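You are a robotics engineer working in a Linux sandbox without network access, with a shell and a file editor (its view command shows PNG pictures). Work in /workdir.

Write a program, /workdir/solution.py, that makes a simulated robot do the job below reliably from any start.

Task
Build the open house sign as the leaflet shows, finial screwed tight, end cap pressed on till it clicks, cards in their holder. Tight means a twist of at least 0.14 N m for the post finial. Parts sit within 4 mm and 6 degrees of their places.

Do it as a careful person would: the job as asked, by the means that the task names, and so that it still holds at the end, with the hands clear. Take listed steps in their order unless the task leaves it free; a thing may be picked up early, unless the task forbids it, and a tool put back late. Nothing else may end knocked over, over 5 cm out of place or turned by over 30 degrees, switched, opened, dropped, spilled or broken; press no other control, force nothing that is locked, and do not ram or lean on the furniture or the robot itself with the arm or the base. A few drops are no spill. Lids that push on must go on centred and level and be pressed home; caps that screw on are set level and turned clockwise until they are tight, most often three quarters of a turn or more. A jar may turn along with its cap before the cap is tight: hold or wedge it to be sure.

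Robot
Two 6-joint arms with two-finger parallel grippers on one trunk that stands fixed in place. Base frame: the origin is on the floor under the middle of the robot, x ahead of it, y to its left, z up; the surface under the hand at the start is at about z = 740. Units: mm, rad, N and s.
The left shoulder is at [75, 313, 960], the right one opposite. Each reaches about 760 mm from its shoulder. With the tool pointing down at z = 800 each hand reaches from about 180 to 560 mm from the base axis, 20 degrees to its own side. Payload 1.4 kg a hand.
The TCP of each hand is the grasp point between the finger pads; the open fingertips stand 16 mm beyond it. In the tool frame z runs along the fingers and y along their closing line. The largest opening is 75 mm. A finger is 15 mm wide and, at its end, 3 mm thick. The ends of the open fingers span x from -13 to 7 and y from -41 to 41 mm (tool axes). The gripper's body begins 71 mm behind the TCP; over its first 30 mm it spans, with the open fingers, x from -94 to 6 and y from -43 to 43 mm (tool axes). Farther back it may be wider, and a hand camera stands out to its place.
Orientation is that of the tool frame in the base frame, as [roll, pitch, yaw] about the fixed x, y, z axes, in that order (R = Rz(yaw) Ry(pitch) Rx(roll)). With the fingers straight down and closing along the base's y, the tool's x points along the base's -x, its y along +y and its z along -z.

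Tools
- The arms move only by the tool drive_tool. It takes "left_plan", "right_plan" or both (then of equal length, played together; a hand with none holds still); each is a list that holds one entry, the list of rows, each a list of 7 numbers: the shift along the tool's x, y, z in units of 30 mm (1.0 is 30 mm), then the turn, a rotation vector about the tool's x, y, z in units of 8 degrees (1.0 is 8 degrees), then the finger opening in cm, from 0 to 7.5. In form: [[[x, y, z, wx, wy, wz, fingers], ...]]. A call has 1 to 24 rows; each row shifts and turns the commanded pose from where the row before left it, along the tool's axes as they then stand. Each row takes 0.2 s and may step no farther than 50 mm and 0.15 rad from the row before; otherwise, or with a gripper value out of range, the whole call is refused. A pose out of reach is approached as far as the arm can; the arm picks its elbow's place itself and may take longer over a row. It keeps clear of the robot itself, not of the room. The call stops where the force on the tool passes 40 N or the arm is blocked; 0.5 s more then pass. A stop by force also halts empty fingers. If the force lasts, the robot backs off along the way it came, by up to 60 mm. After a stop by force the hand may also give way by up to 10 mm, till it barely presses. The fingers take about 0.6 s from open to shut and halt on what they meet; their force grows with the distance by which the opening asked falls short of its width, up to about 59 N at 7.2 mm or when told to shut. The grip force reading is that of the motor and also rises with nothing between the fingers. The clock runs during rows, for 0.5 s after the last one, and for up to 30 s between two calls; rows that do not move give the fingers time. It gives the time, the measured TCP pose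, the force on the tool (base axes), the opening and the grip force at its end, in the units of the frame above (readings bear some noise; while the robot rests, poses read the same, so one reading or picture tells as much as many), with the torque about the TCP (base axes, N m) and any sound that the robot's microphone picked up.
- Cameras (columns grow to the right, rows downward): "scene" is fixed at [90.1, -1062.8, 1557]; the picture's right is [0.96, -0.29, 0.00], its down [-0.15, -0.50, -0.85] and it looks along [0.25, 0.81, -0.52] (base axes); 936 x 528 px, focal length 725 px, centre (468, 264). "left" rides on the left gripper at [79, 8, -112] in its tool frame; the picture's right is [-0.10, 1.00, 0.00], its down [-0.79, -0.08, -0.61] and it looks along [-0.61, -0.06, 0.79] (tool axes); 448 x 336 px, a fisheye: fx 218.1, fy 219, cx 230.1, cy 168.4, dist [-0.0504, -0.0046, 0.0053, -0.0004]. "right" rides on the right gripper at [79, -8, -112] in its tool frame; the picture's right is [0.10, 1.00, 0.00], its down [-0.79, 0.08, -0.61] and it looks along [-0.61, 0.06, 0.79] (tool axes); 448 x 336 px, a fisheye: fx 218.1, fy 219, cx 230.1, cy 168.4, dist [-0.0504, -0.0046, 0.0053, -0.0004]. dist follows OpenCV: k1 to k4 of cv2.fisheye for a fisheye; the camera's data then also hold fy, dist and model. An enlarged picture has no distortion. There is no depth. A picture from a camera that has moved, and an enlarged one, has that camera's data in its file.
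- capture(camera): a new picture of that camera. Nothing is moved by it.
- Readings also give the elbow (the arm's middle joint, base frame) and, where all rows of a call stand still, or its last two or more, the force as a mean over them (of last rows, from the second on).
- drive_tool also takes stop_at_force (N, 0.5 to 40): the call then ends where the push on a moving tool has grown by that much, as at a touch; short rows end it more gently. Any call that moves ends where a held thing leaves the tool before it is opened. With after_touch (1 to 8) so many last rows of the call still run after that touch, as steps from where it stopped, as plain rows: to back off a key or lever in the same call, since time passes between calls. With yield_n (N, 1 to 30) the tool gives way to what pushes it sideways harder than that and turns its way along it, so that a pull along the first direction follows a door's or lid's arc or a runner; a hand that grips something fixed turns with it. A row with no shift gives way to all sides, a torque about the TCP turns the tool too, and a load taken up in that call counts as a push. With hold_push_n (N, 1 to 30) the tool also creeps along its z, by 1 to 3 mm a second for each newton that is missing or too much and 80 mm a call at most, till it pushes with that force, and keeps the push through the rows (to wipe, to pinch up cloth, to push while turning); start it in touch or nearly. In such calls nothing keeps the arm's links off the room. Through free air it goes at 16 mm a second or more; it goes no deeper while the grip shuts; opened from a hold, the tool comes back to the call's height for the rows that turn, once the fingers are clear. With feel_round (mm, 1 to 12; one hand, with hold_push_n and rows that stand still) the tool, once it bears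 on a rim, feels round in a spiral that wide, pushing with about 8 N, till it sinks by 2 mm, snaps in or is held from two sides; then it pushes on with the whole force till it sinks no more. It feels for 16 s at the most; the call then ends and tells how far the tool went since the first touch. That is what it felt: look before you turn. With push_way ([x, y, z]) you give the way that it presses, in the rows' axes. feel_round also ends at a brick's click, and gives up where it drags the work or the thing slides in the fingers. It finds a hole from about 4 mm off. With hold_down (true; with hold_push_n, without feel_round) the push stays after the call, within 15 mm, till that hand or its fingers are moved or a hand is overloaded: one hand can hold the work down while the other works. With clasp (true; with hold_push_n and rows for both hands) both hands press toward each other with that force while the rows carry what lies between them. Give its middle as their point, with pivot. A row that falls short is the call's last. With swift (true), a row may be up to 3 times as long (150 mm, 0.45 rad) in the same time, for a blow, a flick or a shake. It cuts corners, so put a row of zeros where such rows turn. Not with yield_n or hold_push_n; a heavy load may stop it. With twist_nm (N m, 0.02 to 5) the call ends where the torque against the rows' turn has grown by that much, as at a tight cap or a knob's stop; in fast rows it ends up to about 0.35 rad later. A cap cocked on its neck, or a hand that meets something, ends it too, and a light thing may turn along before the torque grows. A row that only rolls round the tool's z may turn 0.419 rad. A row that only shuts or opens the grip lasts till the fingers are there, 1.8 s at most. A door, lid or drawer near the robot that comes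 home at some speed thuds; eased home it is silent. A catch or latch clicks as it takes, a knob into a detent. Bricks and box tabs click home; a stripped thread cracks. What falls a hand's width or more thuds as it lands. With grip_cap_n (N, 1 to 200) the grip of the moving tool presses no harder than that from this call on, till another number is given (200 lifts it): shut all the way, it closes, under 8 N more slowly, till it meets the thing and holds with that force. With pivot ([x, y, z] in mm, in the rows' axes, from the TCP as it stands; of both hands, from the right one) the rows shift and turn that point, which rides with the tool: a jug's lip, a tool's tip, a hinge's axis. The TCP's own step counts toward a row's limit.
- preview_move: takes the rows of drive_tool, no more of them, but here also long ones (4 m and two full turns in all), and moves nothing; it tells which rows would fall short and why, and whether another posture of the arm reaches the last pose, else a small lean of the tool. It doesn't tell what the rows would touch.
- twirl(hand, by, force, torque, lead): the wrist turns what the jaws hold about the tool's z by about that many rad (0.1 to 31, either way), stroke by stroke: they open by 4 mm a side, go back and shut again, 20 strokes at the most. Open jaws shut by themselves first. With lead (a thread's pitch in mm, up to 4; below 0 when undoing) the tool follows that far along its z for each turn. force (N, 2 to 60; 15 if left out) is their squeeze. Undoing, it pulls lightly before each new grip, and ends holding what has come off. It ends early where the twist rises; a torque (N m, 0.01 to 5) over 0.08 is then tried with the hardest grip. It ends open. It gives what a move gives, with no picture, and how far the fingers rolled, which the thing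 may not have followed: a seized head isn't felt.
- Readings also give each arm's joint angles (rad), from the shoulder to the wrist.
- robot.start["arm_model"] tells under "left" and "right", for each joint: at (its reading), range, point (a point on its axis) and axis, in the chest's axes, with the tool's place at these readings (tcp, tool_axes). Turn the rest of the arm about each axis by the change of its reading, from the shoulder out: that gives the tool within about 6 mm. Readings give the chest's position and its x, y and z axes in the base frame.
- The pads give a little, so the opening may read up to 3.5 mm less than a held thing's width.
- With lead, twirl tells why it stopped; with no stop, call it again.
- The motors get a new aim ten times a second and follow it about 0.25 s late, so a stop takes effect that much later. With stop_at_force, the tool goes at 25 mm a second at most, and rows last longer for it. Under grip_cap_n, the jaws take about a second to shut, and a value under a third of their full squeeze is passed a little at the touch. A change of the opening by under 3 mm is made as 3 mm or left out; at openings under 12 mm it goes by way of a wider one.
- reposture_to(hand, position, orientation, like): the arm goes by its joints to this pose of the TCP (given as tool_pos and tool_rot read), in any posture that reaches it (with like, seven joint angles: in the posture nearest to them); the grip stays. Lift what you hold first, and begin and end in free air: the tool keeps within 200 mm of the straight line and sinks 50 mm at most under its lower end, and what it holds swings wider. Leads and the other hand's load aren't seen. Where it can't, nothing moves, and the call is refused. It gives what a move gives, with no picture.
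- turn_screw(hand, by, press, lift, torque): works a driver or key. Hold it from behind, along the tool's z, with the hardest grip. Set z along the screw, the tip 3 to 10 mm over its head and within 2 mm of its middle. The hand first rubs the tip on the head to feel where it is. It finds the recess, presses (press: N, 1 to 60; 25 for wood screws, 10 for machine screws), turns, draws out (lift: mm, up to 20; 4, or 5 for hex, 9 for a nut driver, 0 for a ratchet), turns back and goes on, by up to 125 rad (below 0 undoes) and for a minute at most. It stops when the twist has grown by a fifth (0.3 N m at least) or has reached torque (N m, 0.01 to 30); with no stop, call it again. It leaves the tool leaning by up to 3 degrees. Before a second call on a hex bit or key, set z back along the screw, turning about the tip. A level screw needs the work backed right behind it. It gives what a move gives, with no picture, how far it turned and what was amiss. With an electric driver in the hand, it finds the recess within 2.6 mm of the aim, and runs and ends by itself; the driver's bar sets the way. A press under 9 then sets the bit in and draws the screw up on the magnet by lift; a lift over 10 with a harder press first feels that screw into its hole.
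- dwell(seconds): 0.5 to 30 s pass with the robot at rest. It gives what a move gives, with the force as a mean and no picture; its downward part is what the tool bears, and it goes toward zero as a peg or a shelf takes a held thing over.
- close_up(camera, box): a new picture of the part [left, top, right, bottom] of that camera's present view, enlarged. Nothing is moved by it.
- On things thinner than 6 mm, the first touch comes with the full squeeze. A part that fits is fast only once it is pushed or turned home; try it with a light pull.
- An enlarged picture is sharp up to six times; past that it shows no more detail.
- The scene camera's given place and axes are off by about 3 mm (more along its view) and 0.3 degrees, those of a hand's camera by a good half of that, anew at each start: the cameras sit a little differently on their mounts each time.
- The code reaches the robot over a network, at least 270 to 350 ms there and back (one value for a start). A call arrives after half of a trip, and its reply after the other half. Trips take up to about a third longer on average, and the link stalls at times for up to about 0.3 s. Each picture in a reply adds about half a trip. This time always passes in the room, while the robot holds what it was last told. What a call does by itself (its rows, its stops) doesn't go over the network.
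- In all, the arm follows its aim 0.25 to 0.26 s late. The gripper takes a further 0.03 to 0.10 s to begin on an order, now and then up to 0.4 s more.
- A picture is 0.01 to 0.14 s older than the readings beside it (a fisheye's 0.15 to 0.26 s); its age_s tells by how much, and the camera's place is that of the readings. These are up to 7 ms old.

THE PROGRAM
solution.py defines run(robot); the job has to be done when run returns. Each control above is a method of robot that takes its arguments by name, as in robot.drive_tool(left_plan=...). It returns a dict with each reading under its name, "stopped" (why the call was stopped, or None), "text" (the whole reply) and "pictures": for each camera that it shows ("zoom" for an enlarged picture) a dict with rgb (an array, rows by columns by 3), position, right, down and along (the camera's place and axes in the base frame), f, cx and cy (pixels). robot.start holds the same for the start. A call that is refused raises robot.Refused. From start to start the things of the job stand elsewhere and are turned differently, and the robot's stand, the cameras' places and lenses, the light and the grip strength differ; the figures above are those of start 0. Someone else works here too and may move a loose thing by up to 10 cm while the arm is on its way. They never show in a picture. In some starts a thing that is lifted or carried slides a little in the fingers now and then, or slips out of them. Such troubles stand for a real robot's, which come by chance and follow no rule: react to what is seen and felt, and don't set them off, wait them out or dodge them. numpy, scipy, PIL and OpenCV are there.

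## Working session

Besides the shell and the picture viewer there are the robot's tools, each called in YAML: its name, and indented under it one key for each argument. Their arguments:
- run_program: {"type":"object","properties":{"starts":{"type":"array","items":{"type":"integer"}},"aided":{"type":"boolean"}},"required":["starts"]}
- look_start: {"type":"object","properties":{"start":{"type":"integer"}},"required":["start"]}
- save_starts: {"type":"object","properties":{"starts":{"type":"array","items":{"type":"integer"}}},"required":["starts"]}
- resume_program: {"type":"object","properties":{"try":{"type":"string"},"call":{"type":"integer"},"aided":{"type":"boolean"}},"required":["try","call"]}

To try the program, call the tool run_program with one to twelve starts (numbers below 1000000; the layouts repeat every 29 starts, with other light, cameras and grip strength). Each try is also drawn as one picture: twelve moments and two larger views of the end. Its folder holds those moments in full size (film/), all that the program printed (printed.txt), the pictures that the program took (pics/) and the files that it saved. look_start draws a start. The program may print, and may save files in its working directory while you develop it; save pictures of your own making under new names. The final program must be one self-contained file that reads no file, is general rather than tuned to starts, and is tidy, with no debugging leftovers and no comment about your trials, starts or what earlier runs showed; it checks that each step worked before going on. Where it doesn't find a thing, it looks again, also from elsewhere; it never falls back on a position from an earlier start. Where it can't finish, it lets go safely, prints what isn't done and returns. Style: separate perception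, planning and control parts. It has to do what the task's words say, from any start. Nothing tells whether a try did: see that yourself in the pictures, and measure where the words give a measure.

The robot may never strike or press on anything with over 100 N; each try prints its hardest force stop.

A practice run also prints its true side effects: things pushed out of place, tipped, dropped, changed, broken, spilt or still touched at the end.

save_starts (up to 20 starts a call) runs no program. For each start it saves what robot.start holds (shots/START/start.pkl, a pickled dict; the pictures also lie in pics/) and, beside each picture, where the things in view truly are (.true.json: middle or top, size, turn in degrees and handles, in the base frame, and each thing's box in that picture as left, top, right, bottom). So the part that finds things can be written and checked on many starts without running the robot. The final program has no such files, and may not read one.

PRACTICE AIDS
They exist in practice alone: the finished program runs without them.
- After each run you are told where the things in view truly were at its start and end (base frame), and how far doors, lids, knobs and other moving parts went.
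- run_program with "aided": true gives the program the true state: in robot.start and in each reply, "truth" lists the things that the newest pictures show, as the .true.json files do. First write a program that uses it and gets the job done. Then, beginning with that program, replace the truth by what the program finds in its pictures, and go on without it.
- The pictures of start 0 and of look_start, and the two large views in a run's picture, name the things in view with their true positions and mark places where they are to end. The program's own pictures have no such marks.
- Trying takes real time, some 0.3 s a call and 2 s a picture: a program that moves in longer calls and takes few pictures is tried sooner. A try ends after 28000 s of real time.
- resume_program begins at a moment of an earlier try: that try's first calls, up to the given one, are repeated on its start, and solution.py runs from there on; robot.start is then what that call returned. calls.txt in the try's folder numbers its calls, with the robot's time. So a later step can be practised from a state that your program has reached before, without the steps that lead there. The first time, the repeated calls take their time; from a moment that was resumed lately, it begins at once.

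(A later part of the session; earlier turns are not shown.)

```bash
cd /workdir && cat src/55_grasp.py
```

```text
# ======================================================================================
# Planning: grasps, and the way of a part from where it lies to its seat
# ======================================================================================

APPROACH = 40.0   # the hand comes up to a grasp, and leaves it, along its fingers from this far
LIFT = 25.0       # a part is lifted off, and set down from, this high
STANDOFF = 15.0   # a part is lined up this far before its first touch
RUN_UP = 8.0      # and a shoving fingertip this far
OPEN_TO_TAKE, OPEN_TO_LEAVE = 14.0, 9.0


@dataclass
class Grasps:
    """Tool poses in a part's frame, each with the part's width between the fingers and a cost."""

    tools: np.ndarray
    widths: np.ndarray
    costs: np.ndarray

    def __getitem__(self, which):
        which = np.atleast_1d(which)
        return Grasps(self.tools[which], self.widths[which], self.costs[which])

    def __len__(self):
        return len(self.tools)

    def repeated(self, turns):
        return Grasps((turns[:, None] @ self.tools).reshape(-1, 4, 4), np.tile(self.widths, len(turns)),
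                      np.tile(self.costs, len(turns)))

    def choice(self, more_costs, count):
        """Indices of up to so many cheap and unlike grasps."""
        costs, chosen = self.costs + more_costs, []
        while len(chosen) < count and np.isfinite(costs).any():
            chosen.append(costs.argmin())
            unlike = (self.tools - self.tools[chosen[-1]]) / (0.4, 0.4, 0.4, 25)
            costs = costs + 2 * np.exp(-(unlike ** 2).sum((1, 2)))
            costs[chosen[-1]] = np.inf
        return np.array(chosen, int)


@dataclass
class Move:
    """What is to be done next with a part: 'take', 'shove', 'place', 'hand over' or 'set down'."""

    kind: str
    cost: float
    part: np.ndarray = None  # the part's pose
    side: str = None         # the hand that takes it
    grasp: Grasps = None
    gap: float = None
    tool: np.ndarray = None  # of a shove: the tool's pose at the first touch, and its step from there
    step: np.ndarray = None


@functools.cache
def grasps_of(name):
    part, rows = PARTS[name], []
    space = Space([(part.shape, pose())])
    for middle, line, width, cost in part.pinches:
        across = np.cross(line, Y if line[0] else X)
        for side, depth in itertools.product((1, -1), (0, 5, 9)):
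            along = rot(np.arange(0, 360, 10)[:, None] * DEG * line) @ across
            axes = np.stack(np.broadcast_arrays(np.cross(side * line, along), side * line, along), -1)
            tools = pose(middle - depth * along, axes)
            rows += [(tool, width, cost + (depth / 8) ** 2)
                     for tool in tools[space.of_hand(tools, width + OPEN_TO_TAKE) > 0]]
    return Grasps(*map(np.array, zip(*rows)))


def reach_cost(room):
    return np.where(room > 0, 6 * np.exp(-np.abs(room) / 0.1), np.inf)


def sweep_costs(arm, space, widths, stations, slack=0.0):
    """The costs of passing stations, each (array of tool poses, opening beyond the width); inf if barred."""
    shape = stations[0][0].shape[:-2]
    widths = np.broadcast_to(widths, shape).ravel()
    alive, room, clear, last = np.arange(len(widths)), np.inf, AMPLE, None
    for tools, extra in stations:
        tools = tools.reshape(-1, 4, 4)[alive]
        q, room_here = arm.solve(tools)
        room = np.minimum(room, room_here) * (1 if last is None else np.abs(q - last).max(1) < 1.2)
        clear = np.where(room > 0, clear, -1.0)
        for width in np.unique(widths[alive]):
            which = (clear > 0) & (widths[alive] == width)
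            clear[which] = np.minimum(clear[which], space.of_hand(tools[which], min(width + extra, WIDEST)) + slack)
        clear[clear > 0] = np.minimum(clear[clear > 0], space.of_limbs(arm.frames(q[clear > 0])) + slack)
        alive, room, last, clear = (values[clear > 0] for values in (alive, room, q, clear))
    costs = np.full(len(widths), np.inf)
    swaying = np.min([space.of_hand(tools.reshape(-1, 4, 4)[alive], 20, 0.17) for tools, _ in stations[::3]], 0)
    costs[alive] = reach_cost(room) + 4 * np.exp(-clear / 2) + 0.25 * np.maximum(-swaying, 0)
    return costs.reshape(shape)


def strain_costs(arm, tools, way):
    """Grows with the levers at which a push along a way acts on the soft wrist joints."""
    frames = arm.frames(arm.solve(tools)[0])
    levers = [dot(np.cross((tools - frames[j])[..., :3, 3], way), frames[j][..., :3, arm.AXES[j]]) for j in (3, 4, 5)]
    return norm(np.stack(levers, -1)) / 20


def wedge_costs(arm, tools, point, way):
    """Grows with the sideways force that the arm's bending makes of a drag at a point; it may jam a sliding part."""
    force = np.linalg.inv(arm.compliance(arm.solve(tools)[0], point) + 0.15 * np.eye(3)) @ way
    return 6 * (norm(np.cross(force, way)) / (force @ way)) ** 2


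def plan_brace(side, arm, poses, point, way):
    """The grasp of the post that best takes up a push."""
    grasps = grasps_of("post")
    tools = poses["post"] @ grasps.tools
    stations = [(tools @ pose(-step * Z), OPEN_TO_TAKE) for step in (0, APPROACH / 2, APPROACH)]
    costs = sweep_costs(arm, Space(surroundings(poses, "post")), grasps.widths, stations)
    costs += strain_costs(arm, tools, way) + norm(np.cross(tools[:, :3, 3] - point, way)) / 12
    k = costs.argmin()
    return Move("take", costs[k], poses["post"], side, grasps[k], grasps.widths[k] + OPEN_TO_TAKE)


def plan_stroke(name, arms, poses):
    """The grasp from which a hand can turn an upright round part farthest clockwise, and that angle."""
    grasps, step, best = grasps_of(name), 10 * DEG, (Move("take", np.inf), 0.0)
    grasps = grasps[grasps.costs < 1.5]
    parts = poses[name] @ pose(axes=axis_turns(2, -step * np.arange(36)))
    tools = parts[:, None] @ grasps.tools
    for side, arm in arms.items():
        stations = [(tools @ pose(-back * Z), OPEN_TO_TAKE) for back in (0, APPROACH)]
        costs, q = sweep_costs(arm, Space(surroundings(poses, name)), grasps.widths, stations), arm.solve(tools)[0]
        costs[np.abs(q - np.roll(q, 1, 0)).max(-1) > 0.4] = np.inf
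        for count in range(1, 16):
            costs = np.maximum(costs, np.roll(costs, -1, 0))
            total = costs + 2 * grasps.costs + 40 / count
            at, k = np.unravel_index(total.argmin(), total.shape)
            if total[at, k] < best[0].cost:
                best = Move("take", total[at, k], parts[at], side, grasps[k], grasps.widths[k] + OPEN_TO_TAKE), count * step
    return best


class Routes:
    """The ways by which the hands can bring one part to its seat, among things at given poses."""

    CHANGE_COST = 6.0
    TRIED = 40

    def __init__(self, name, arms, poses, crowd=(), slack=0.0):
        """The part is not set down among the crowd; slack is taken off the usual margins."""
        self.name, self.part, self.arms, self.poses, self.slack = name, PARTS[name], arms, poses, slack
        self.space = Space(surroundings(poses, name))
        self.neighbours = Space([thing for thing in (*surroundings(poses, name), *crowd) if thing is not TABLE])
        self.onward = functools.cache(self.onward)
        self.depots = functools.cache(self.depots)

    def taking(self, side, grasps, parts, slack=0.0):
        """The costs (poses by grasps) of taking the part from, or setting it down at, given poses."""
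        tools = parts[..., None, :, :] @ grasps.tools
        stations = [(tools, OPEN_TO_TAKE), (tools @ pose(-APPROACH * Z), OPEN_TO_TAKE), (shifted(tools, LIFT * Z), 0)]
        return sweep_costs(self.arms[side], self.space, grasps.widths, stations, self.slack + slack)

    def takes(self, side, skewed):
        """For each grasp, the best move that takes the part from where it is.

        In a skewed grasp the fingers come a little askew, and the part turns into line as they shut.
        """
        grasps, at = grasps_of(self.name), self.poses[self.name]
        middle = apply(at, self.part.shape.middle)
        outward = np.cross(unit((middle - self.arms[side].origin) * (1, 1, 0)), Z)
        in_rack = apply(at, self.part.shape.vertices)[:, 2].min() > TABLE_TOP + 2.5
        skews = [(0, 0)]
        if skewed and (in_rack or self.part.round):
            skews += [(0, 4)] if in_rack else [(0, 8), (0, 16)]
        elif skewed:
            skews = itertools.product((0, -15, 15, -30, 30, -42, 42), (0, 8))
        moves = [Move("take", np.inf)] * len(grasps)
        for yaw, lean in skews:
            parts = turned(turned(at, yaw * DEG * Z, middle), lean * DEG * outward, middle) @ self.part.turns
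            tools = parts[:, None] @ grasps.tools
            tools[..., :3, 3] = ((at @ self.part.turns)[:, None] @ grasps.tools)[..., :3, 3]
            extra = OPEN_TO_TAKE + abs(yaw) + lean
            stations = [(tools, extra), (tools @ pose(-APPROACH * Z), extra), (shifted(tools, LIFT * Z), extra)]
            space = Space(surroundings(self.poses)) if yaw else self.space
            costs = sweep_costs(self.arms[side], space, grasps.widths, stations, self.slack) + abs(yaw) / 6 + lean / 3
            for k, turn in enumerate(costs.argmin(0)):
                if costs[turn, k] < moves[k].cost:
                    moves[k] = Move("take", costs[turn, k], tools[turn, k] @ inv(grasps.tools[k]), side, grasps[k],
                                    min(grasps.widths[k] + extra, WIDEST))
        return moves

    def places(self, side, grasps, slack=0.0):
        host = self.poses[self.part.host]
        back = -host[:3, :3] @ self.part.way
        seats = host @ self.part.seat @ self.part.turns
        tools = shifted(seats, self.part.spare * back)[:, None] @ grasps.tools
        way_in = np.linspace(self.part.travel + STANDOFF - self.part.spare, 0, 2 + int(self.part.travel / 40))
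        stations = [(shifted(tools, step * back), 0) for step in way_in]
        stations += [(tools @ pose(-step * Z), OPEN_TO_LEAVE) for step in (0, APPROACH / 3, APPROACH)]
        costs = sweep_costs(self.arms[side], self.space, grasps.widths, stations, self.slack + slack)
        if self.name == "cap":
            costs += strain_costs(self.arms[side], tools, back)
        if self.name == "panel":
            costs += wedge_costs(self.arms[side], tools, apply(seats[0], self.part.noses[0]), back)
        return [Move("place", costs[turn, k], seats[turn]) for k, turn in enumerate(costs.argmin(0))]

    def hand_overs(self, side, grasps, changes):
        other = OTHER[side]
        takers = self.onward(other, changes)
        takers = takers[takers.choice(0, self.TRIED)]
        random = np.random.default_rng(0)
        parts = pose(random.uniform((330, -90, 900), (440, 90, 1080), (900, 3)),
                     Rotation.random(900, random).as_matrix()) @ pose(-self.part.shape.middle)
        parts = parts[self.space.clearance(parts, part_skin(self.name)) >= AMPLE]

        def meeting_costs(hand, held):
            tools = parts[:, None] @ held.tools
            stations = [(tools @ pose(-step * Z), 2 * OPEN_TO_TAKE) for step in (0, APPROACH)]
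            return sweep_costs(self.arms[hand], self.space, held.widths, stations, -15)

        giving, taking, moves = meeting_costs(side, grasps), meeting_costs(other, takers) + takers.costs, []
        for k, tool in enumerate(grasps.tools):
            giver = Space(hand_bodies(tool, grasps.widths[k]) + hand_bodies(tool, grasps.widths[k] + OPEN_TO_TAKE)[:2])
            clear = np.full(len(takers), AMPLE)
            for width, extra in itertools.product(np.unique(takers.widths), (0, OPEN_TO_TAKE)):
                which = takers.widths == width
                clear[which] = np.minimum(clear[which], giver.of_hand(takers.tools[which], min(width + extra, WIDEST)))
            costs = giving[:, k, None] + taking + np.where(clear > 2, 6 * np.exp(-np.abs(clear) / 5), np.inf)
            moves.append(self.first_free_meeting(side, grasps[k], takers, parts, costs))
        return moves

    def first_free_meeting(self, side, grasp, takers, parts, costs):
        """The cheapest of the meetings (poses by takers) at which the two arms keep clear of each other."""
        giver, taker = self.arms[side], self.arms[OTHER[side]]
        for at, k in zip(*np.unravel_index(np.argsort(costs, axis=None)[:6], costs.shape)):
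            if np.isfinite(costs[at, k]):
                bodies = giver.bodies(giver.solve(parts[at] @ grasp.tools[0])[0], grasp.widths[0])
                q = taker.solve(parts[at] @ takers.tools[k:k + 1])[0]
                if min(Space(bodies).of_limbs(taker.frames(q))[0],
                       Space(bodies[:len(LIMBS)]).of_arm(taker, q, WIDEST)[0]) > 10:
                    return Move("hand over", costs[at, k] + self.CHANGE_COST, parts[at], OTHER[side], takers[k],
                                min(takers.widths[k] + OPEN_TO_TAKE, WIDEST))
        return Move("hand over", np.inf)

    def free_poses(self, lying):
        """Slides and turns of a pose to the roomiest spots of the table, and the room there."""
        nearest = max(260, self.poses["base"][0, 3] - 190)
        spots = np.array([(x, y, 0) for x in np.arange(nearest, nearest + 200, 25) for y in range(-300, 301, 25)])
        spots = spots[np.abs(spots[:, 1] - self.poses["base"][1, 3]) < 400]
        parts = pose(spots[:, None], rot(np.arange(0, 360, 20)[:, None] * DEG * Z)) @ lying
        clear = self.neighbours.clearance(parts.reshape(-1, 4, 4), part_skin(self.name), 20.0).reshape(parts.shape[:2])
        merit, chosen = np.median(clear, 1) - 0.06 * norm(spots - (340, 0, 0)), []
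        for _ in range(6):
            chosen.append(merit.argmax())
            merit[norm(spots - spots[chosen[-1]]) < 70] = -np.inf
        return parts[chosen][clear[chosen] > 0], clear[chosen][clear[chosen] > 0]

    def forms(self, grasps, rest):
        """Those equal forms of grasps that keep the hand off the table at a resting part, and the grasp of each."""
        forms = grasps.repeated(self.part.turns[:1 if abs(rest[2, 2]) > 0.99 else None])
        free = np.flatnonzero(Space([TABLE]).of_hand(resting(self.name, rest) @ forms.tools, 40) > -self.slack - 2)
        return forms[free], free % len(grasps)

    def depots(self, way, changes):
        """Free poses on the table in one of the part's rests, each with the cost of getting from there to the seat."""
        rest = self.part.rests[way]
        parts, clear = self.free_poses(resting(self.name, rest))
        costs = np.full(len(parts), np.inf)
        for side in SIDES:
            takers = self.forms(self.onward(side, changes), rest)[0]
            takers = takers[Space([TABLE]).of_hand(resting(self.name, rest) @ takers.tools, 40) > 0.5]
            takers = takers[takers.choice(0, self.TRIED)]
            costs = np.minimum(costs, (self.taking(side, takers, parts) + takers.costs).min(1, initial=np.inf))
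        costs += self.part.steady[way] + 2 - 2 * clear / AMPLE
        return parts[np.isfinite(costs)], costs[np.isfinite(costs)]

    def set_downs_at(self, side, grasps, rest, parts, onward, slack):
        (forms, owners), moves = self.forms(grasps, rest), [Move("set down", np.inf)] * len(grasps)
        costs = self.taking(side, forms, parts, slack).T + onward + self.CHANGE_COST
        for tool, k, row in zip(forms.tools, owners, costs):
            if row.min(initial=np.inf) < moves[k].cost:
                moves[k] = Move("set down", row.min(), parts[row.argmin()] @ tool @ inv(grasps.tools[k]))
        return moves

    def set_downs(self, side, grasps, changes, slack=0.0):
        options = [self.set_downs_at(side, grasps, self.part.rests[way], *self.depots(way, changes), slack)
                   for way in range(len(self.part.steady))]
        return [cheapest(moves) for moves in zip(*options)]

    def any_set_down(self, side, grasp):
        """A move that lays the part anywhere on the table, if need be just as it is held."""
        for rest in (*self.part.rests[bool(self.part.footing):], self.poses[self.name][:3, :3]):
            move = self.set_downs_at(side, grasp, rest, self.free_poses(resting(self.name, rest))[0], 0, 2.0)[0]
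            if np.isfinite(move.cost):
                break
        return move

    def from_hand(self, side, grasps, changes, slack=0.0):
        """For each grasp, the best next move, with at most so many changes of grasp to come."""
        options = [self.places(side, grasps, slack)]
        if changes and len(grasps) and not self.part.round:
            options.append(self.hand_overs(side, grasps, changes - 1))
        if changes and len(grasps) and self.part.steady:
            options.append(self.set_downs(side, grasps, changes - 1, slack))
        return [cheapest(moves) for moves in zip(*options)]

    def onward(self, side, changes):
        """The grasps from which a hand gets the part to its seat, with their whole costs."""
        grasps = grasps_of(self.name)
        if changes:
            grasps = grasps[grasps.choice(0, 2 * self.TRIED)]
        costs = grasps.costs + [move.cost for move in self.from_hand(side, grasps, changes)]
        return Grasps(grasps.tools, grasps.widths, costs)[np.isfinite(costs)]

    def best_take(self, sequel, skewed, count=None):
        """The best move that takes the part up; sequel gives the moves that would follow grasps."""
        grasps, moves = grasps_of(self.name), [Move("take", np.inf)]
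        for side in SIDES:
            takes = self.takes(side, skewed)
            costs = np.array([move.cost for move in takes])
            chosen = grasps.choice(costs, count) if count else np.flatnonzero(np.isfinite(costs))
            if len(chosen):
                moves += [replace(takes[k], cost=costs[k] + grasps.costs[k] + then.cost)
                          for k, then in zip(chosen, sequel(side, grasps[chosen]))]
        return cheapest(moves)

    def pushed(self, spot, step):
        """Where the part comes to lie when a fingertip shoves one spot of it by a step."""
        at, gyration = self.poses[self.name], 0.62 * self.part.shape.radius
        for k in range(10):
            middle = apply(at, self.part.shape.middle)
            lever = np.cross(Z, spot + k * step / 10 - middle) / gyration
            slide = np.linalg.solve(np.eye(3) + np.outer(lever, lever), step / 10)
            at = shifted(turned(at, lever @ slide / gyration * Z, middle), slide)
        return at

    def shoves(self):
        """Moves by which shut fingers may shove the lying part along, low down on its sides."""
        at, whole = self.poses[self.name], Space(surroundings(self.poses))
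        points = apply(at, self.part.shape.vertices)
        ahead = unit(min(at[:3, :3].T, key=lambda axis: abs(axis[2])) * (1, 1, 0))
        for quarter, share, length in itertools.product(range(4), (0.12, 0.5, 0.88), (20, 40)):
            way = rot(quarter * np.pi / 2 * Z) @ ahead
            axes = np.c_[way, np.cross(way, Z), -Z]
            low, high = (points @ axes).min(0), (points @ axes).max(0)
            spot = axes @ (low[0], low[1] + share * (high[1] - low[1]), high[2] - min(6, (high[2] - low[2]) / 2))
            leans = np.array([axes @ rot(yaw * DEG * Z) @ rot(lean * DEG * Y) @ rot(roll * DEG * Z) for yaw in range(-150, 181, 30)
                              for lean in (0, 20, 35, 50) for roll in (0, 90, -90)])
            tips = corners((-5, -3, FINGERTIP), (6, 3, FINGERTIP)) @ np.swapaxes(leans, 1, 2) @ axes
            tools = pose(spot - np.c_[tips[..., 0].max(1), tips[..., 1].mean(1), tips[..., 2].max(1)] @ axes.T, leans)
            starts = shifted(tools, -RUN_UP * way)
            for side, arm in self.arms.items():
                costs = (sweep_costs(arm, whole, 0, [(starts, 0), (shifted(starts, APPROACH * Z), 0)])
                         + sweep_costs(arm, self.space, 0, [(starts, 0), (shifted(tools, length * way), 0)]))
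                if np.isfinite(costs).any():
                    yield Move("shove", costs.min(), self.pushed(spot, length * way), side, tool=tools[costs.argmin()], step=length * way)

    def best_shove(self):
        """The shove after which the part is best taken."""
        moves = [Move("shove", np.inf)]
        for move in self.shoves():
            if self.neighbours.clearance(move.part[None], part_skin(self.name))[0] > 2:
                then = Routes(self.name, self.arms, {**self.poses, self.name: move.part})
                moves.append(replace(move, cost=move.cost / 3 + cheapest(then.takes(move.side, True)).cost))
        return cheapest(moves)

    def first_move(self):
        best = Move("take", np.inf)
        for changes, skewed, enough in ((0, False, 7), (0, True, 10), (1, False, 15), (1, True, 22), (2, True, 0)):
            take = self.best_take(functools.partial(self.from_hand, changes=changes), skewed, changes and self.TRIED)
            best = cheapest([best, take])
            if best.cost < enough:
                break
        return best

    def next_move(self, side, grasp):
        for changes in range(3):
            move = self.from_hand(side, grasp, changes, slack=2.0)[0]
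            if move.cost < 8 + 14 * changes:
                break
        return move


def cheapest(moves):
    return min(moves, key=lambda move: move.cost)


# ======================================================================================
# Planning: looking ahead to later steps
# ======================================================================================

STEPS = ("post", "arm", "peg", "panel", "cap", "rider", "finial", "holder", "cards")


class Staging(Routes):
    """The ways to bring a part to a spot from which later routes lead on."""

    def __init__(self, later, poses):
        super().__init__(later.name, later.arms, poses, slack=later.slack)
        self.depots = later.depots

    def from_hand(self, side, grasps, changes, slack=0.0):
        return self.set_downs(side, grasps, changes // 2, slack)

    def first_move(self):
        return self.best_take(functools.partial(self.from_hand, changes=0), True, self.TRIED)


def foreseen(poses, base, name):
    """Where things will be when a part's turn comes, with the base at a given pose."""
    poses = {**poses, "base": base}
    for earlier in STEPS[:STEPS.index(name)]:
        poses[earlier] = poses[PARTS[earlier].host] @ PARTS[earlier].seat
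    return poses


def in_way_of_base(poses, goal):
    """The things that the base would meet on its way to a goal, once post and arm are on it."""
    track = np.array([between(poses["base"], goal, share) for share in (0, 0.5, 1)])
    gaps = {name: Space([(PARTS[name].shape, at)]).clearance(track, part_skin("base")) for name, at in poses.items()}
    return {name for name, gap in gaps.items() if gap.min() < min(10, gap[0] - 1)} - {"base", "post", "arm"}


def plan_base(arms, poses):
    """A pose of the base, close to where it is, at which the hands reach all the later seats."""
    def seat_costs(base):
        routes = (Routes(name, arms, foreseen(fixtures, base, name)) for name in ("peg", "panel", "rider", "holder", "cards"))
        return np.array([min(each.onward(side, 0).costs.min(initial=40) for side in SIDES) for each in routes])

    def option(pull, yaw):
        for aside in (0, -12, 12):
            goal = nudged(poses["base"], np.r_[-pull, aside, 0, 0, 0, yaw * DEG])
            if not (met := in_way_of_base(poses, goal)) & {*fixtures, *RACK_SLOTS}:
                return goal, seat_costs(goal).sum() + 5 * len(met) + pull / 20 + abs(yaw) / 6
        return None, 200

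    fixtures = {name: at for name, at in poses.items() if not PARTS[name].host}
    present = seat_costs(poses["base"])
    if present.max() < 9.5:
        return poses["base"]
    goals, costs = zip(*(option(pull, yaw) for pull in (0, 21, 42) for yaw in range(-18, 7, 3)))
    costs = ndimage.convolve1d(np.reshape(costs, (3, -1)), (0.2, 0.6, 0.2), mode="nearest")
    return goals[costs.argmin()] if costs.min() < min(present.sum(), 120) else poses["base"]


def plan_slide(arms, poses, goal):
    """The grasp, low on the post, by which the base is best slid to a goal."""
    grasps, moves = grasps_of("post"), []
    for side, arm in arms.items():
        costs = grasps.tools[:, 2, 3] / 10
        for things in (foreseen(poses, base, "peg") for base in (poses["base"], goal)):
            stations = [(things["post"] @ grasps.tools @ pose(-step * Z), OPEN_TO_TAKE) for step in (0, APPROACH)]
            costs = costs + sweep_costs(arm, Space(surroundings(things, "post")), grasps.widths, stations)
        k = costs.argmin()
        moves.append(Move("take", costs[k], poses["post"], side, grasps[k], grasps.widths[k] + OPEN_TO_TAKE))
    return cheapest(moves)
```

```bash
cd /workdir && sed -n 1,330p src/70_job.py
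```

```text
# ======================================================================================
# The job
# ======================================================================================

SOUGHT = ("base", "rack", "leaflet", "panel", "rider", "holder", "arm", "post", "cards", "finial", "cap", "peg")
ATTEMPTS, MOVES = 6, 8  # for one step, and for one attempt
PITCH, MOST_TURNS = 1.0, 16  # of the finial's thread
TWIST = 0.2  # N m: well over the 0.14 asked for, and well under what turns the base


class Worker:
    """Fetches parts and brings them to their seats."""

    def __init__(self, robot):
        self.belief = RobotBelief(robot.start)
        self.eyes, self.hands = Eyes(robot, self.belief), Hands(robot, self.belief)
        self.built, self.last_hold, self.upset = ["base"], None, False
        self.trail = {side: [] for side in SIDES}  # joint angles by which a hand gets back into free air

    # ---- getting about

    def obstacles(self, side):
        load = self.belief.load(side)
        return surroundings(self.belief.poses(), load and load[0]) + self.belief.bodies(OTHER[side])

    def go_if_free(self, side, goal):
        """Takes an arm to a posture. False, with nothing moved, if no free way is found."""
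        belief, space = self.belief, Space(self.obstacles(side))
        arm, gap, load = belief.arms[side], max(belief.gap[side], self.hands.opening[side]), belief.load(side)
        if Space(belief.bodies(OTHER[side])).of_arm(arm, goal[None], gap, load)[0] < 0:
            return False
        if path := find_path(arm, space, gap, load, belief.q[side], goal):
            self.trail[side] = np.vstack([joint_line(*leg, 40) for leg in zip([belief.q[side], *path], path)])
            self.hands.go(side, path, pace=0.8 if load else 1.0)
            self.trail[side] = path[-1:]
        return bool(path)

    def park(self, side):
        return np.abs(self.belief.q[side] - PARKED[side]).max() < 0.1 or self.go_if_free(side, PARKED[side])

    def retreat(self, side):
        trail, self.trail[side] = self.trail[side], []
        if len(trail):
            for q in trail[norm(trail - self.belief.q[side]).argmin()::-1][:3]:
                self.hands.reach(side, self.belief.arms[side].tool(q), step=6)

    def travel(self, side, goal):
        """Takes an arm to a posture; empty hands that bar the way are parked first."""
        for idle in ((), (OTHER[side],), (side, OTHER[side])):
            for each in idle:
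                if not self.belief.load(each):
                    self.park(each)
            if self.go_if_free(side, goal):
                return
        raise Trouble(f"the {side} arm finds no free way")

    def make_room(self, side, tools):
        """Parks the other arm if it is near poses that this hand is to take."""
        q = self.belief.arms[side].solve(np.array(tools))[0]
        if Space(self.belief.bodies(OTHER[side])).of_arm(self.belief.arms[side], q, WIDEST).min() < AMPLE:
            self.travel(OTHER[side], PARKED[OTHER[side]])

    # ---- looking

    def check_sign(self, views, strict=True):
        for name in self.built[1:]:
            self.belief.loosen(name, spread(0.1, 0.15))
        base = self.belief["base"]
        sighting = self.eyes.best_fit(views, self.built, [on_table(base, 0.2, 0.06), on_table(base, 5, 2)])
        if sighting.merit > Eyes.SEEN:
            self.belief.adopt(sighting.belief)
        elif strict and sighting.expected > 120 and sighting.found < 0.25:
            raise Trouble("the sign isn't where it was")

    def survey(self, wanted, rounds=1):
        """Looks the table over from one pair of lookouts after another, till the wanted parts are found."""
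        unsure = [name for name in SOUGHT if self.belief.parent.get(name) is None]
        for k in range(6):
            waiting = [(side, LOOKOUTS[side][order[k % 3]]) for side, order in zip(SIDES, ((0, 1, 2), (1, 0, 2)))
                       if not self.belief.load(side)]
            for side, lookout in waiting * 2:
                self.hands.opening[side] = WIDEST
                if np.abs(self.belief.q[side] - lookout).max() > 0.1 and not self.go_if_free(side, lookout):
                    self.park(side)
            views = [self.eyes.overview(camera) for camera in ("scene", *SIDES)]
            if "base" in unsure and self.eyes.find("base", views if k > 1 or rounds == 1 else views[:1]):
                unsure.remove("base")
            if "base" not in unsure:
                for view in views[1:]:
                    self.check_sign([view], strict=False)
                for name in set(self.belief.poses()) - {*unsure, *self.built, "leaflet"}:
                    self.eyes.follow(views, [name], [spread(0, 0)])
                unsure = [name for name in unsure if not self.eyes.find(name, views)]
            trace("UNSURE", k, unsure)
            if k >= rounds - 1 and not {"base", *wanted} & {*unsure}:
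                break
        return unsure

    def check_lying(self, name, camera):
        shape, at = PARTS[name].shape, self.belief[name]
        views = [self.eyes.whole(camera)] + self.eyes.close(camera, apply(at, shape.middle), min(shape.radius, 60) + 15)
        self.check_sign(views)
        return self.eyes.follow(views, [name], [on_table(at, 0.5, 0.5), on_table(at, 6, 8, 1)])

    def has_lost(self, name, side):
        return self.belief.gap[side] < min(width for _, _, width, _ in PARTS[name].pinches) - 3.6

    def check_held(self, name, side, views):
        if self.has_lost(name, side):
            raise Trouble(f"the {name} has slipped out of the hand")
        back = adjoint(inv(self.belief.local[name]))
        slips = [spread((0.5, 0.15, 0.5), np.array([0.3, 1, 0.3])), spread((3, 1, 3), np.array([1.5, 5, 1.5])),
                 spread((8, 1, 8), np.array([3, 15, 3]))]
        return self.eyes.follow(views, [name], [back @ slip @ back.T for slip in slips], least=0.2)

    def look_at_held(self, name, side):
        shape = PARTS[name].shape
        middle = apply(self.belief[name], shape.middle)
        views = [self.eyes.whole(side), *self.eyes.close(side, self.belief[side][:3, 3], shape.radius + 20)]
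        for camera in ("scene", OTHER[side]):
            if self.eyes.in_sight(camera, apply(self.belief[name], part_skin(name)), name) > 0.3:
                views += self.eyes.close(camera, middle, shape.radius + 20)
        self.check_sign(views)
        self.check_held(name, side, views)

    # ---- taking

    def close_on(self, name, side, grasp):
        width = grasp.widths[0]
        gap = self.hands.grip(side, 0, 25 if name == "cards" else 200)
        trace("gap", gap, width)
        if not width - 4 < gap < width + 2.5:
            raise Trouble(f"the fingers shut to {gap:.0f} mm on the {name}")
        held = self.belief.relative(name, side)[0]
        pinch = apply(held, grasp.tools[0][:3, 3])
        held = shifted(turned(held, swing(held[:3, :3] @ grasp.tools[0][:3, 1], Y), pinch), -pinch[1] * Y)
        back = adjoint(inv(held))
        self.belief.put(name, held, back @ spread(1.5, np.array([1.5, 2, 1.5])) @ back.T, side)

    def come_up(self, name, move, look):
        """Brings the open fingers round a part; look checks where the part is."""
        side = move.side
        self.belief.reframe(name, move.part)
        on_part = inv(self.belief[name]) @ move.part @ move.grasp.tools[0]

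        def tool_at(depth):
            return self.belief[name] @ on_part @ pose(depth * Z)

        roomy = Space(self.obstacles(side)).of_hand(tool_at(-APPROACH)[None], 50)[0] > 8
        self.hands.opening[side] = max(move.gap, 50 * roomy)
        self.travel(side, self.hands.joints_for(side, tool_at(-APPROACH)))
        look()
        self.hands.opening[side] = move.gap
        glide = Glide(self.hands, side, side, tool_at)
        glide.home_in(10 - APPROACH, 2.5, tries=2)
        glide.steer_to(-16)
        glide.steer_to(-6)
        look()
        glide.home_in(0, 1.0, tries=3)

    def take(self, name, move):
        def look():
            if not self.check_lying(name, side):
                raise Trouble(f"the {name} isn't where it was")

        side, tool = move.side, move.part @ move.grasp.tools[0]
        self.make_room(side, [tool, tool @ pose(-APPROACH * Z)])
        self.come_up(name, move, look)
        self.close_on(name, side, move.grasp)
        self.hands.reach(side, shifted(self.belief[side], LIFT * Z), step=6)
        self.trail[side] = []
        self.look_at_held(name, side)
        trace("held", unscrew(self.belief.local[name] @ move.grasp.tools[0]) / (1, 1, 1, DEG, DEG, DEG))

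    def hold_post(self, move):
        def look():
            self.check_sign([self.eyes.whole(move.side), *self.eyes.close(move.side, self.belief[move.side][:3, 3], 80)])

        self.come_up("post", move, look)
        self.hands.grip(move.side, 0)

    def let_go(self, side):
        self.hands.grip(side, max(self.belief.gap[side] + OPEN_TO_LEAVE + 2, 16))
        self.hands.reach(side, self.belief[side] @ pose(-APPROACH * Z), step=8)
        self.trail[side] = []

    def hand_over(self, name, side, move):
        def look():
            middle, radius = apply(self.belief[name], PARTS[name].shape.middle), PARTS[name].shape.radius + 10
            self.check_held(name, side, [view for camera in SIDES for view in self.eyes.close(camera, middle, radius)]
                            + [self.eyes.whole(move.side)])

        tool = move.part @ inv(self.belief.local[name])
        self.make_room(side, [tool])
        self.travel(side, self.hands.joints_for(side, tool))
        self.come_up(name, replace(move, part=self.belief[name]), look)
        self.close_on(name, move.side, move.grasp)
        self.let_go(side)
        self.look_at_held(name, move.side)

    def set_down(self, name, side, move):
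        def tool_at(depth):
            return shifted(move.part, -depth * Z) @ inv(self.belief.local[name])

        self.make_room(side, [tool_at(-LIFT), tool_at(0)])
        self.travel(side, self.hands.joints_for(side, tool_at(-LIFT)))
        self.look_at_held(name, side)
        glide = Glide(self.hands, side, side, tool_at)
        for depth in (-16, -9, -4):
            glide.steer_to(depth)
        glide.press_to(1, 1.5)
        glide.relax()
        lying = shifted(move.part, (self.belief[name] - move.part)[:3, 3] * (1, 1, 0))
        self.belief.put(name, lying, on_table(lying, 2, 3, 0.5))
        self.let_go(side)
        if not self.check_lying(name, side):
            raise Trouble(f"the {name} didn't stay where it was set down")

    def shove(self, name, move):
        side, way = move.side, unit(move.step)
        start = shifted(move.tool, -RUN_UP * way)
        self.make_room(side, [start])
        self.travel(side, self.hands.joints_for(side, shifted(start, APPROACH * Z)))
        on_part = inv(self.belief[name]) @ start
        if not self.check_lying(name, side):
            raise Trouble(f"the {name} isn't where it was")
        self.hands.grip(side, 0)
        Glide(self.hands, side, side, lambda depth: shifted(self.belief[name] @ on_part, -depth * Z)).home_in(0, 2, tries=2)
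        self.hands.reach(side, shifted(self.belief[name] @ on_part, RUN_UP * way + move.step), step=4)
        self.hands.reach(side, shifted(self.belief[side], APPROACH * Z - RUN_UP * way))
        self.belief.put(name, move.part, on_table(move.part, 6, 12, 0.5))
        self.survey([name])

    def slide_base(self, goal):
        """Draws the base to a goal by its post; each pull adds what the arm's bending left undone."""
        belief, hands = self.belief, self.hands
        move = plan_slide(belief.arms, belief.poses(), goal)
        if not np.isfinite(move.cost) or in_way_of_base(belief.poses(), goal):
            raise Trouble("the base can't be drawn closer")
        side = move.side
        self.park(OTHER[side])
        self.hold_post(move)
        start, hold = belief["base"], belief.relative(side, "base")[0]
        asked = now = start
        for share in (1, 0.7, 0.7, 0.7):
            asked, before = nudged(asked, share * difference(goal, now)), asked
            track = np.array([between(before, asked, k / 12) for k in range(1, 13)])
            hands.drive({side: hands.joints_for(side, track @ hold) + hands.droop[side]}, pace=0.12)
            now = nudged(start, difference(belief[side] @ inv(hold), start) * (1, 1, 0, 0, 0, 1))
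            trace("slide", difference(goal, belief[side] @ inv(hold)) / (1, 1, 1, DEG, DEG, DEG), hands.reply[f"{side}_contact_force"])
            if alike(goal, now, 4, 1.5):
                break
        belief.put("base", now, on_table(now, 4, 2))
        hands.relax(side)
        self.let_go(side)
        self.survey([])

    # ---- placing

    def watch(self, side, spots, tools, way):
        """Brings the other hand's camera to see spots from across this hand's line of sight."""
        belief, other = self.belief, OTHER[side]
        arm = belief.arms[side]
        sweep = [body for q in arm.solve(np.array(tools))[0] for body in arm.bodies(q, belief.gap[side] + OPEN_TO_LEAVE)]
        own = unit(belief[f"{side} camera"][:3, 3] - spots.mean(0))
        blind = unit(own - way * (own @ way))
        options = viewpoints(belief, other, spots, self.obstacles(other), self.obstacles(other) + sweep,
                             lambda ways: -1.5 * (ways @ blind) ** 2 - (ways @ own) ** 2 + 2 * np.minimum(ways[:, 2], 0.55))
        self.hands.opening[other] = WIDEST
        any(self.go_if_free(other, q) for q in options[:4])

    def views_of(self, spot, side):
        views = [view for camera in (side, OTHER[side]) for view in (self.eyes.whole(camera), *self.eyes.close(camera, spot, 60))]
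        return views + (self.eyes.close("scene", spot, 80) if self.eyes.in_sight("scene", spot + 25 * circle(8)) > 0.4 else [])

    def look_at_joint(self, name, glide, pressing=False):
        self.belief.loosen(glide.side, pressing * spread(1.5, 0.6))
        views = self.views_of(glide.point, glide.side)
        self.check_sign(views)
        self.check_held(name, glide.side, views)
        trace("seen", glide.depth, glide.miss(glide.depth), difference(self.belief[name], glide.pose_at(0) @ glide.askew)[3:] / DEG)

    def depth_under_load(self, name, glide):
        """How deep a part is seen to be while the arm bends under a push."""
        unbent = self.belief.local[glide.side]
        self.look_at_joint(name, glide, pressing=True)
        depth = glide.depth
        self.belief.local[glide.side] = unbent
        self.belief.loosen(glide.side, spread(0.5, 0.15))
        return depth

    def free_corners(self, name, glide):
        """The corners of a part's nose with which there is room to lead."""
        if PARTS[name].corner is None:
            return []
        belief, side, options = self.belief, glide.side, glide.corners(PARTS[name].corner)
        tools = np.array([glide.leaning(corner) for corner in options]) @ inv(belief.local[name])
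        costs = sweep_costs(belief.arms[side], Space(self.obstacles(side)), belief.gap[side],
                            [(glide.pose_at(depth) @ tools, 0) for depth in (-STANDOFF, 3)], slack=2.0)
        return list(itertools.compress(options, np.isfinite(costs)))

    def enter(self, name, glide, mouth):
        """Gets a part's nose into the mouth that lies at the given depth."""
        part, corners_left = PARTS[name], [] if mouth else self.free_corners(name, glide)
        enough = mouth + part.bite
        for attempt in range(10):
            corner = corners_left[attempt // 2 % len(corners_left)] if corners_left and attempt % 5 < 4 else None
            if not mouth:
                glide.line_up(-STANDOFF, pose() if corner is None else glide.leaning(corner))
            glide.steer_to(mouth - 11)
            glide.steer_to(mouth - 8)
            self.look_at_joint(name, glide)
            glide.steer_to(mouth - 5)
            glide.home_in(mouth - 2.5, 0.6 if corner is None else 1.2)
            if corner is None:
                glide.press_to(mouth + 3, 1, attempt % 2)
            else:
                glide.edge_in(corner, min(10, part.travel + 2))
            if glide.depth < enough + 3:
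                glide.press_to(min(glide.depth + 4, part.travel + 1), 2.5, 1.5)
            if self.depth_under_load(name, glide) > enough:
                trace("ENTERED", name, attempt)
                return
            glide.back_to(mouth - STANDOFF)
        raise Trouble(f"the {name} doesn't go in")

    def push_home(self, name, glide, goal):
        """Pushes a part as deep as the goal; harder, and with a wiggle, only where it sticks."""
        efforts = [(1.5, 0), (3, 1), (4, 2), (6, 1.5), (6, 2.5), (9, 2)]
        while efforts:
```

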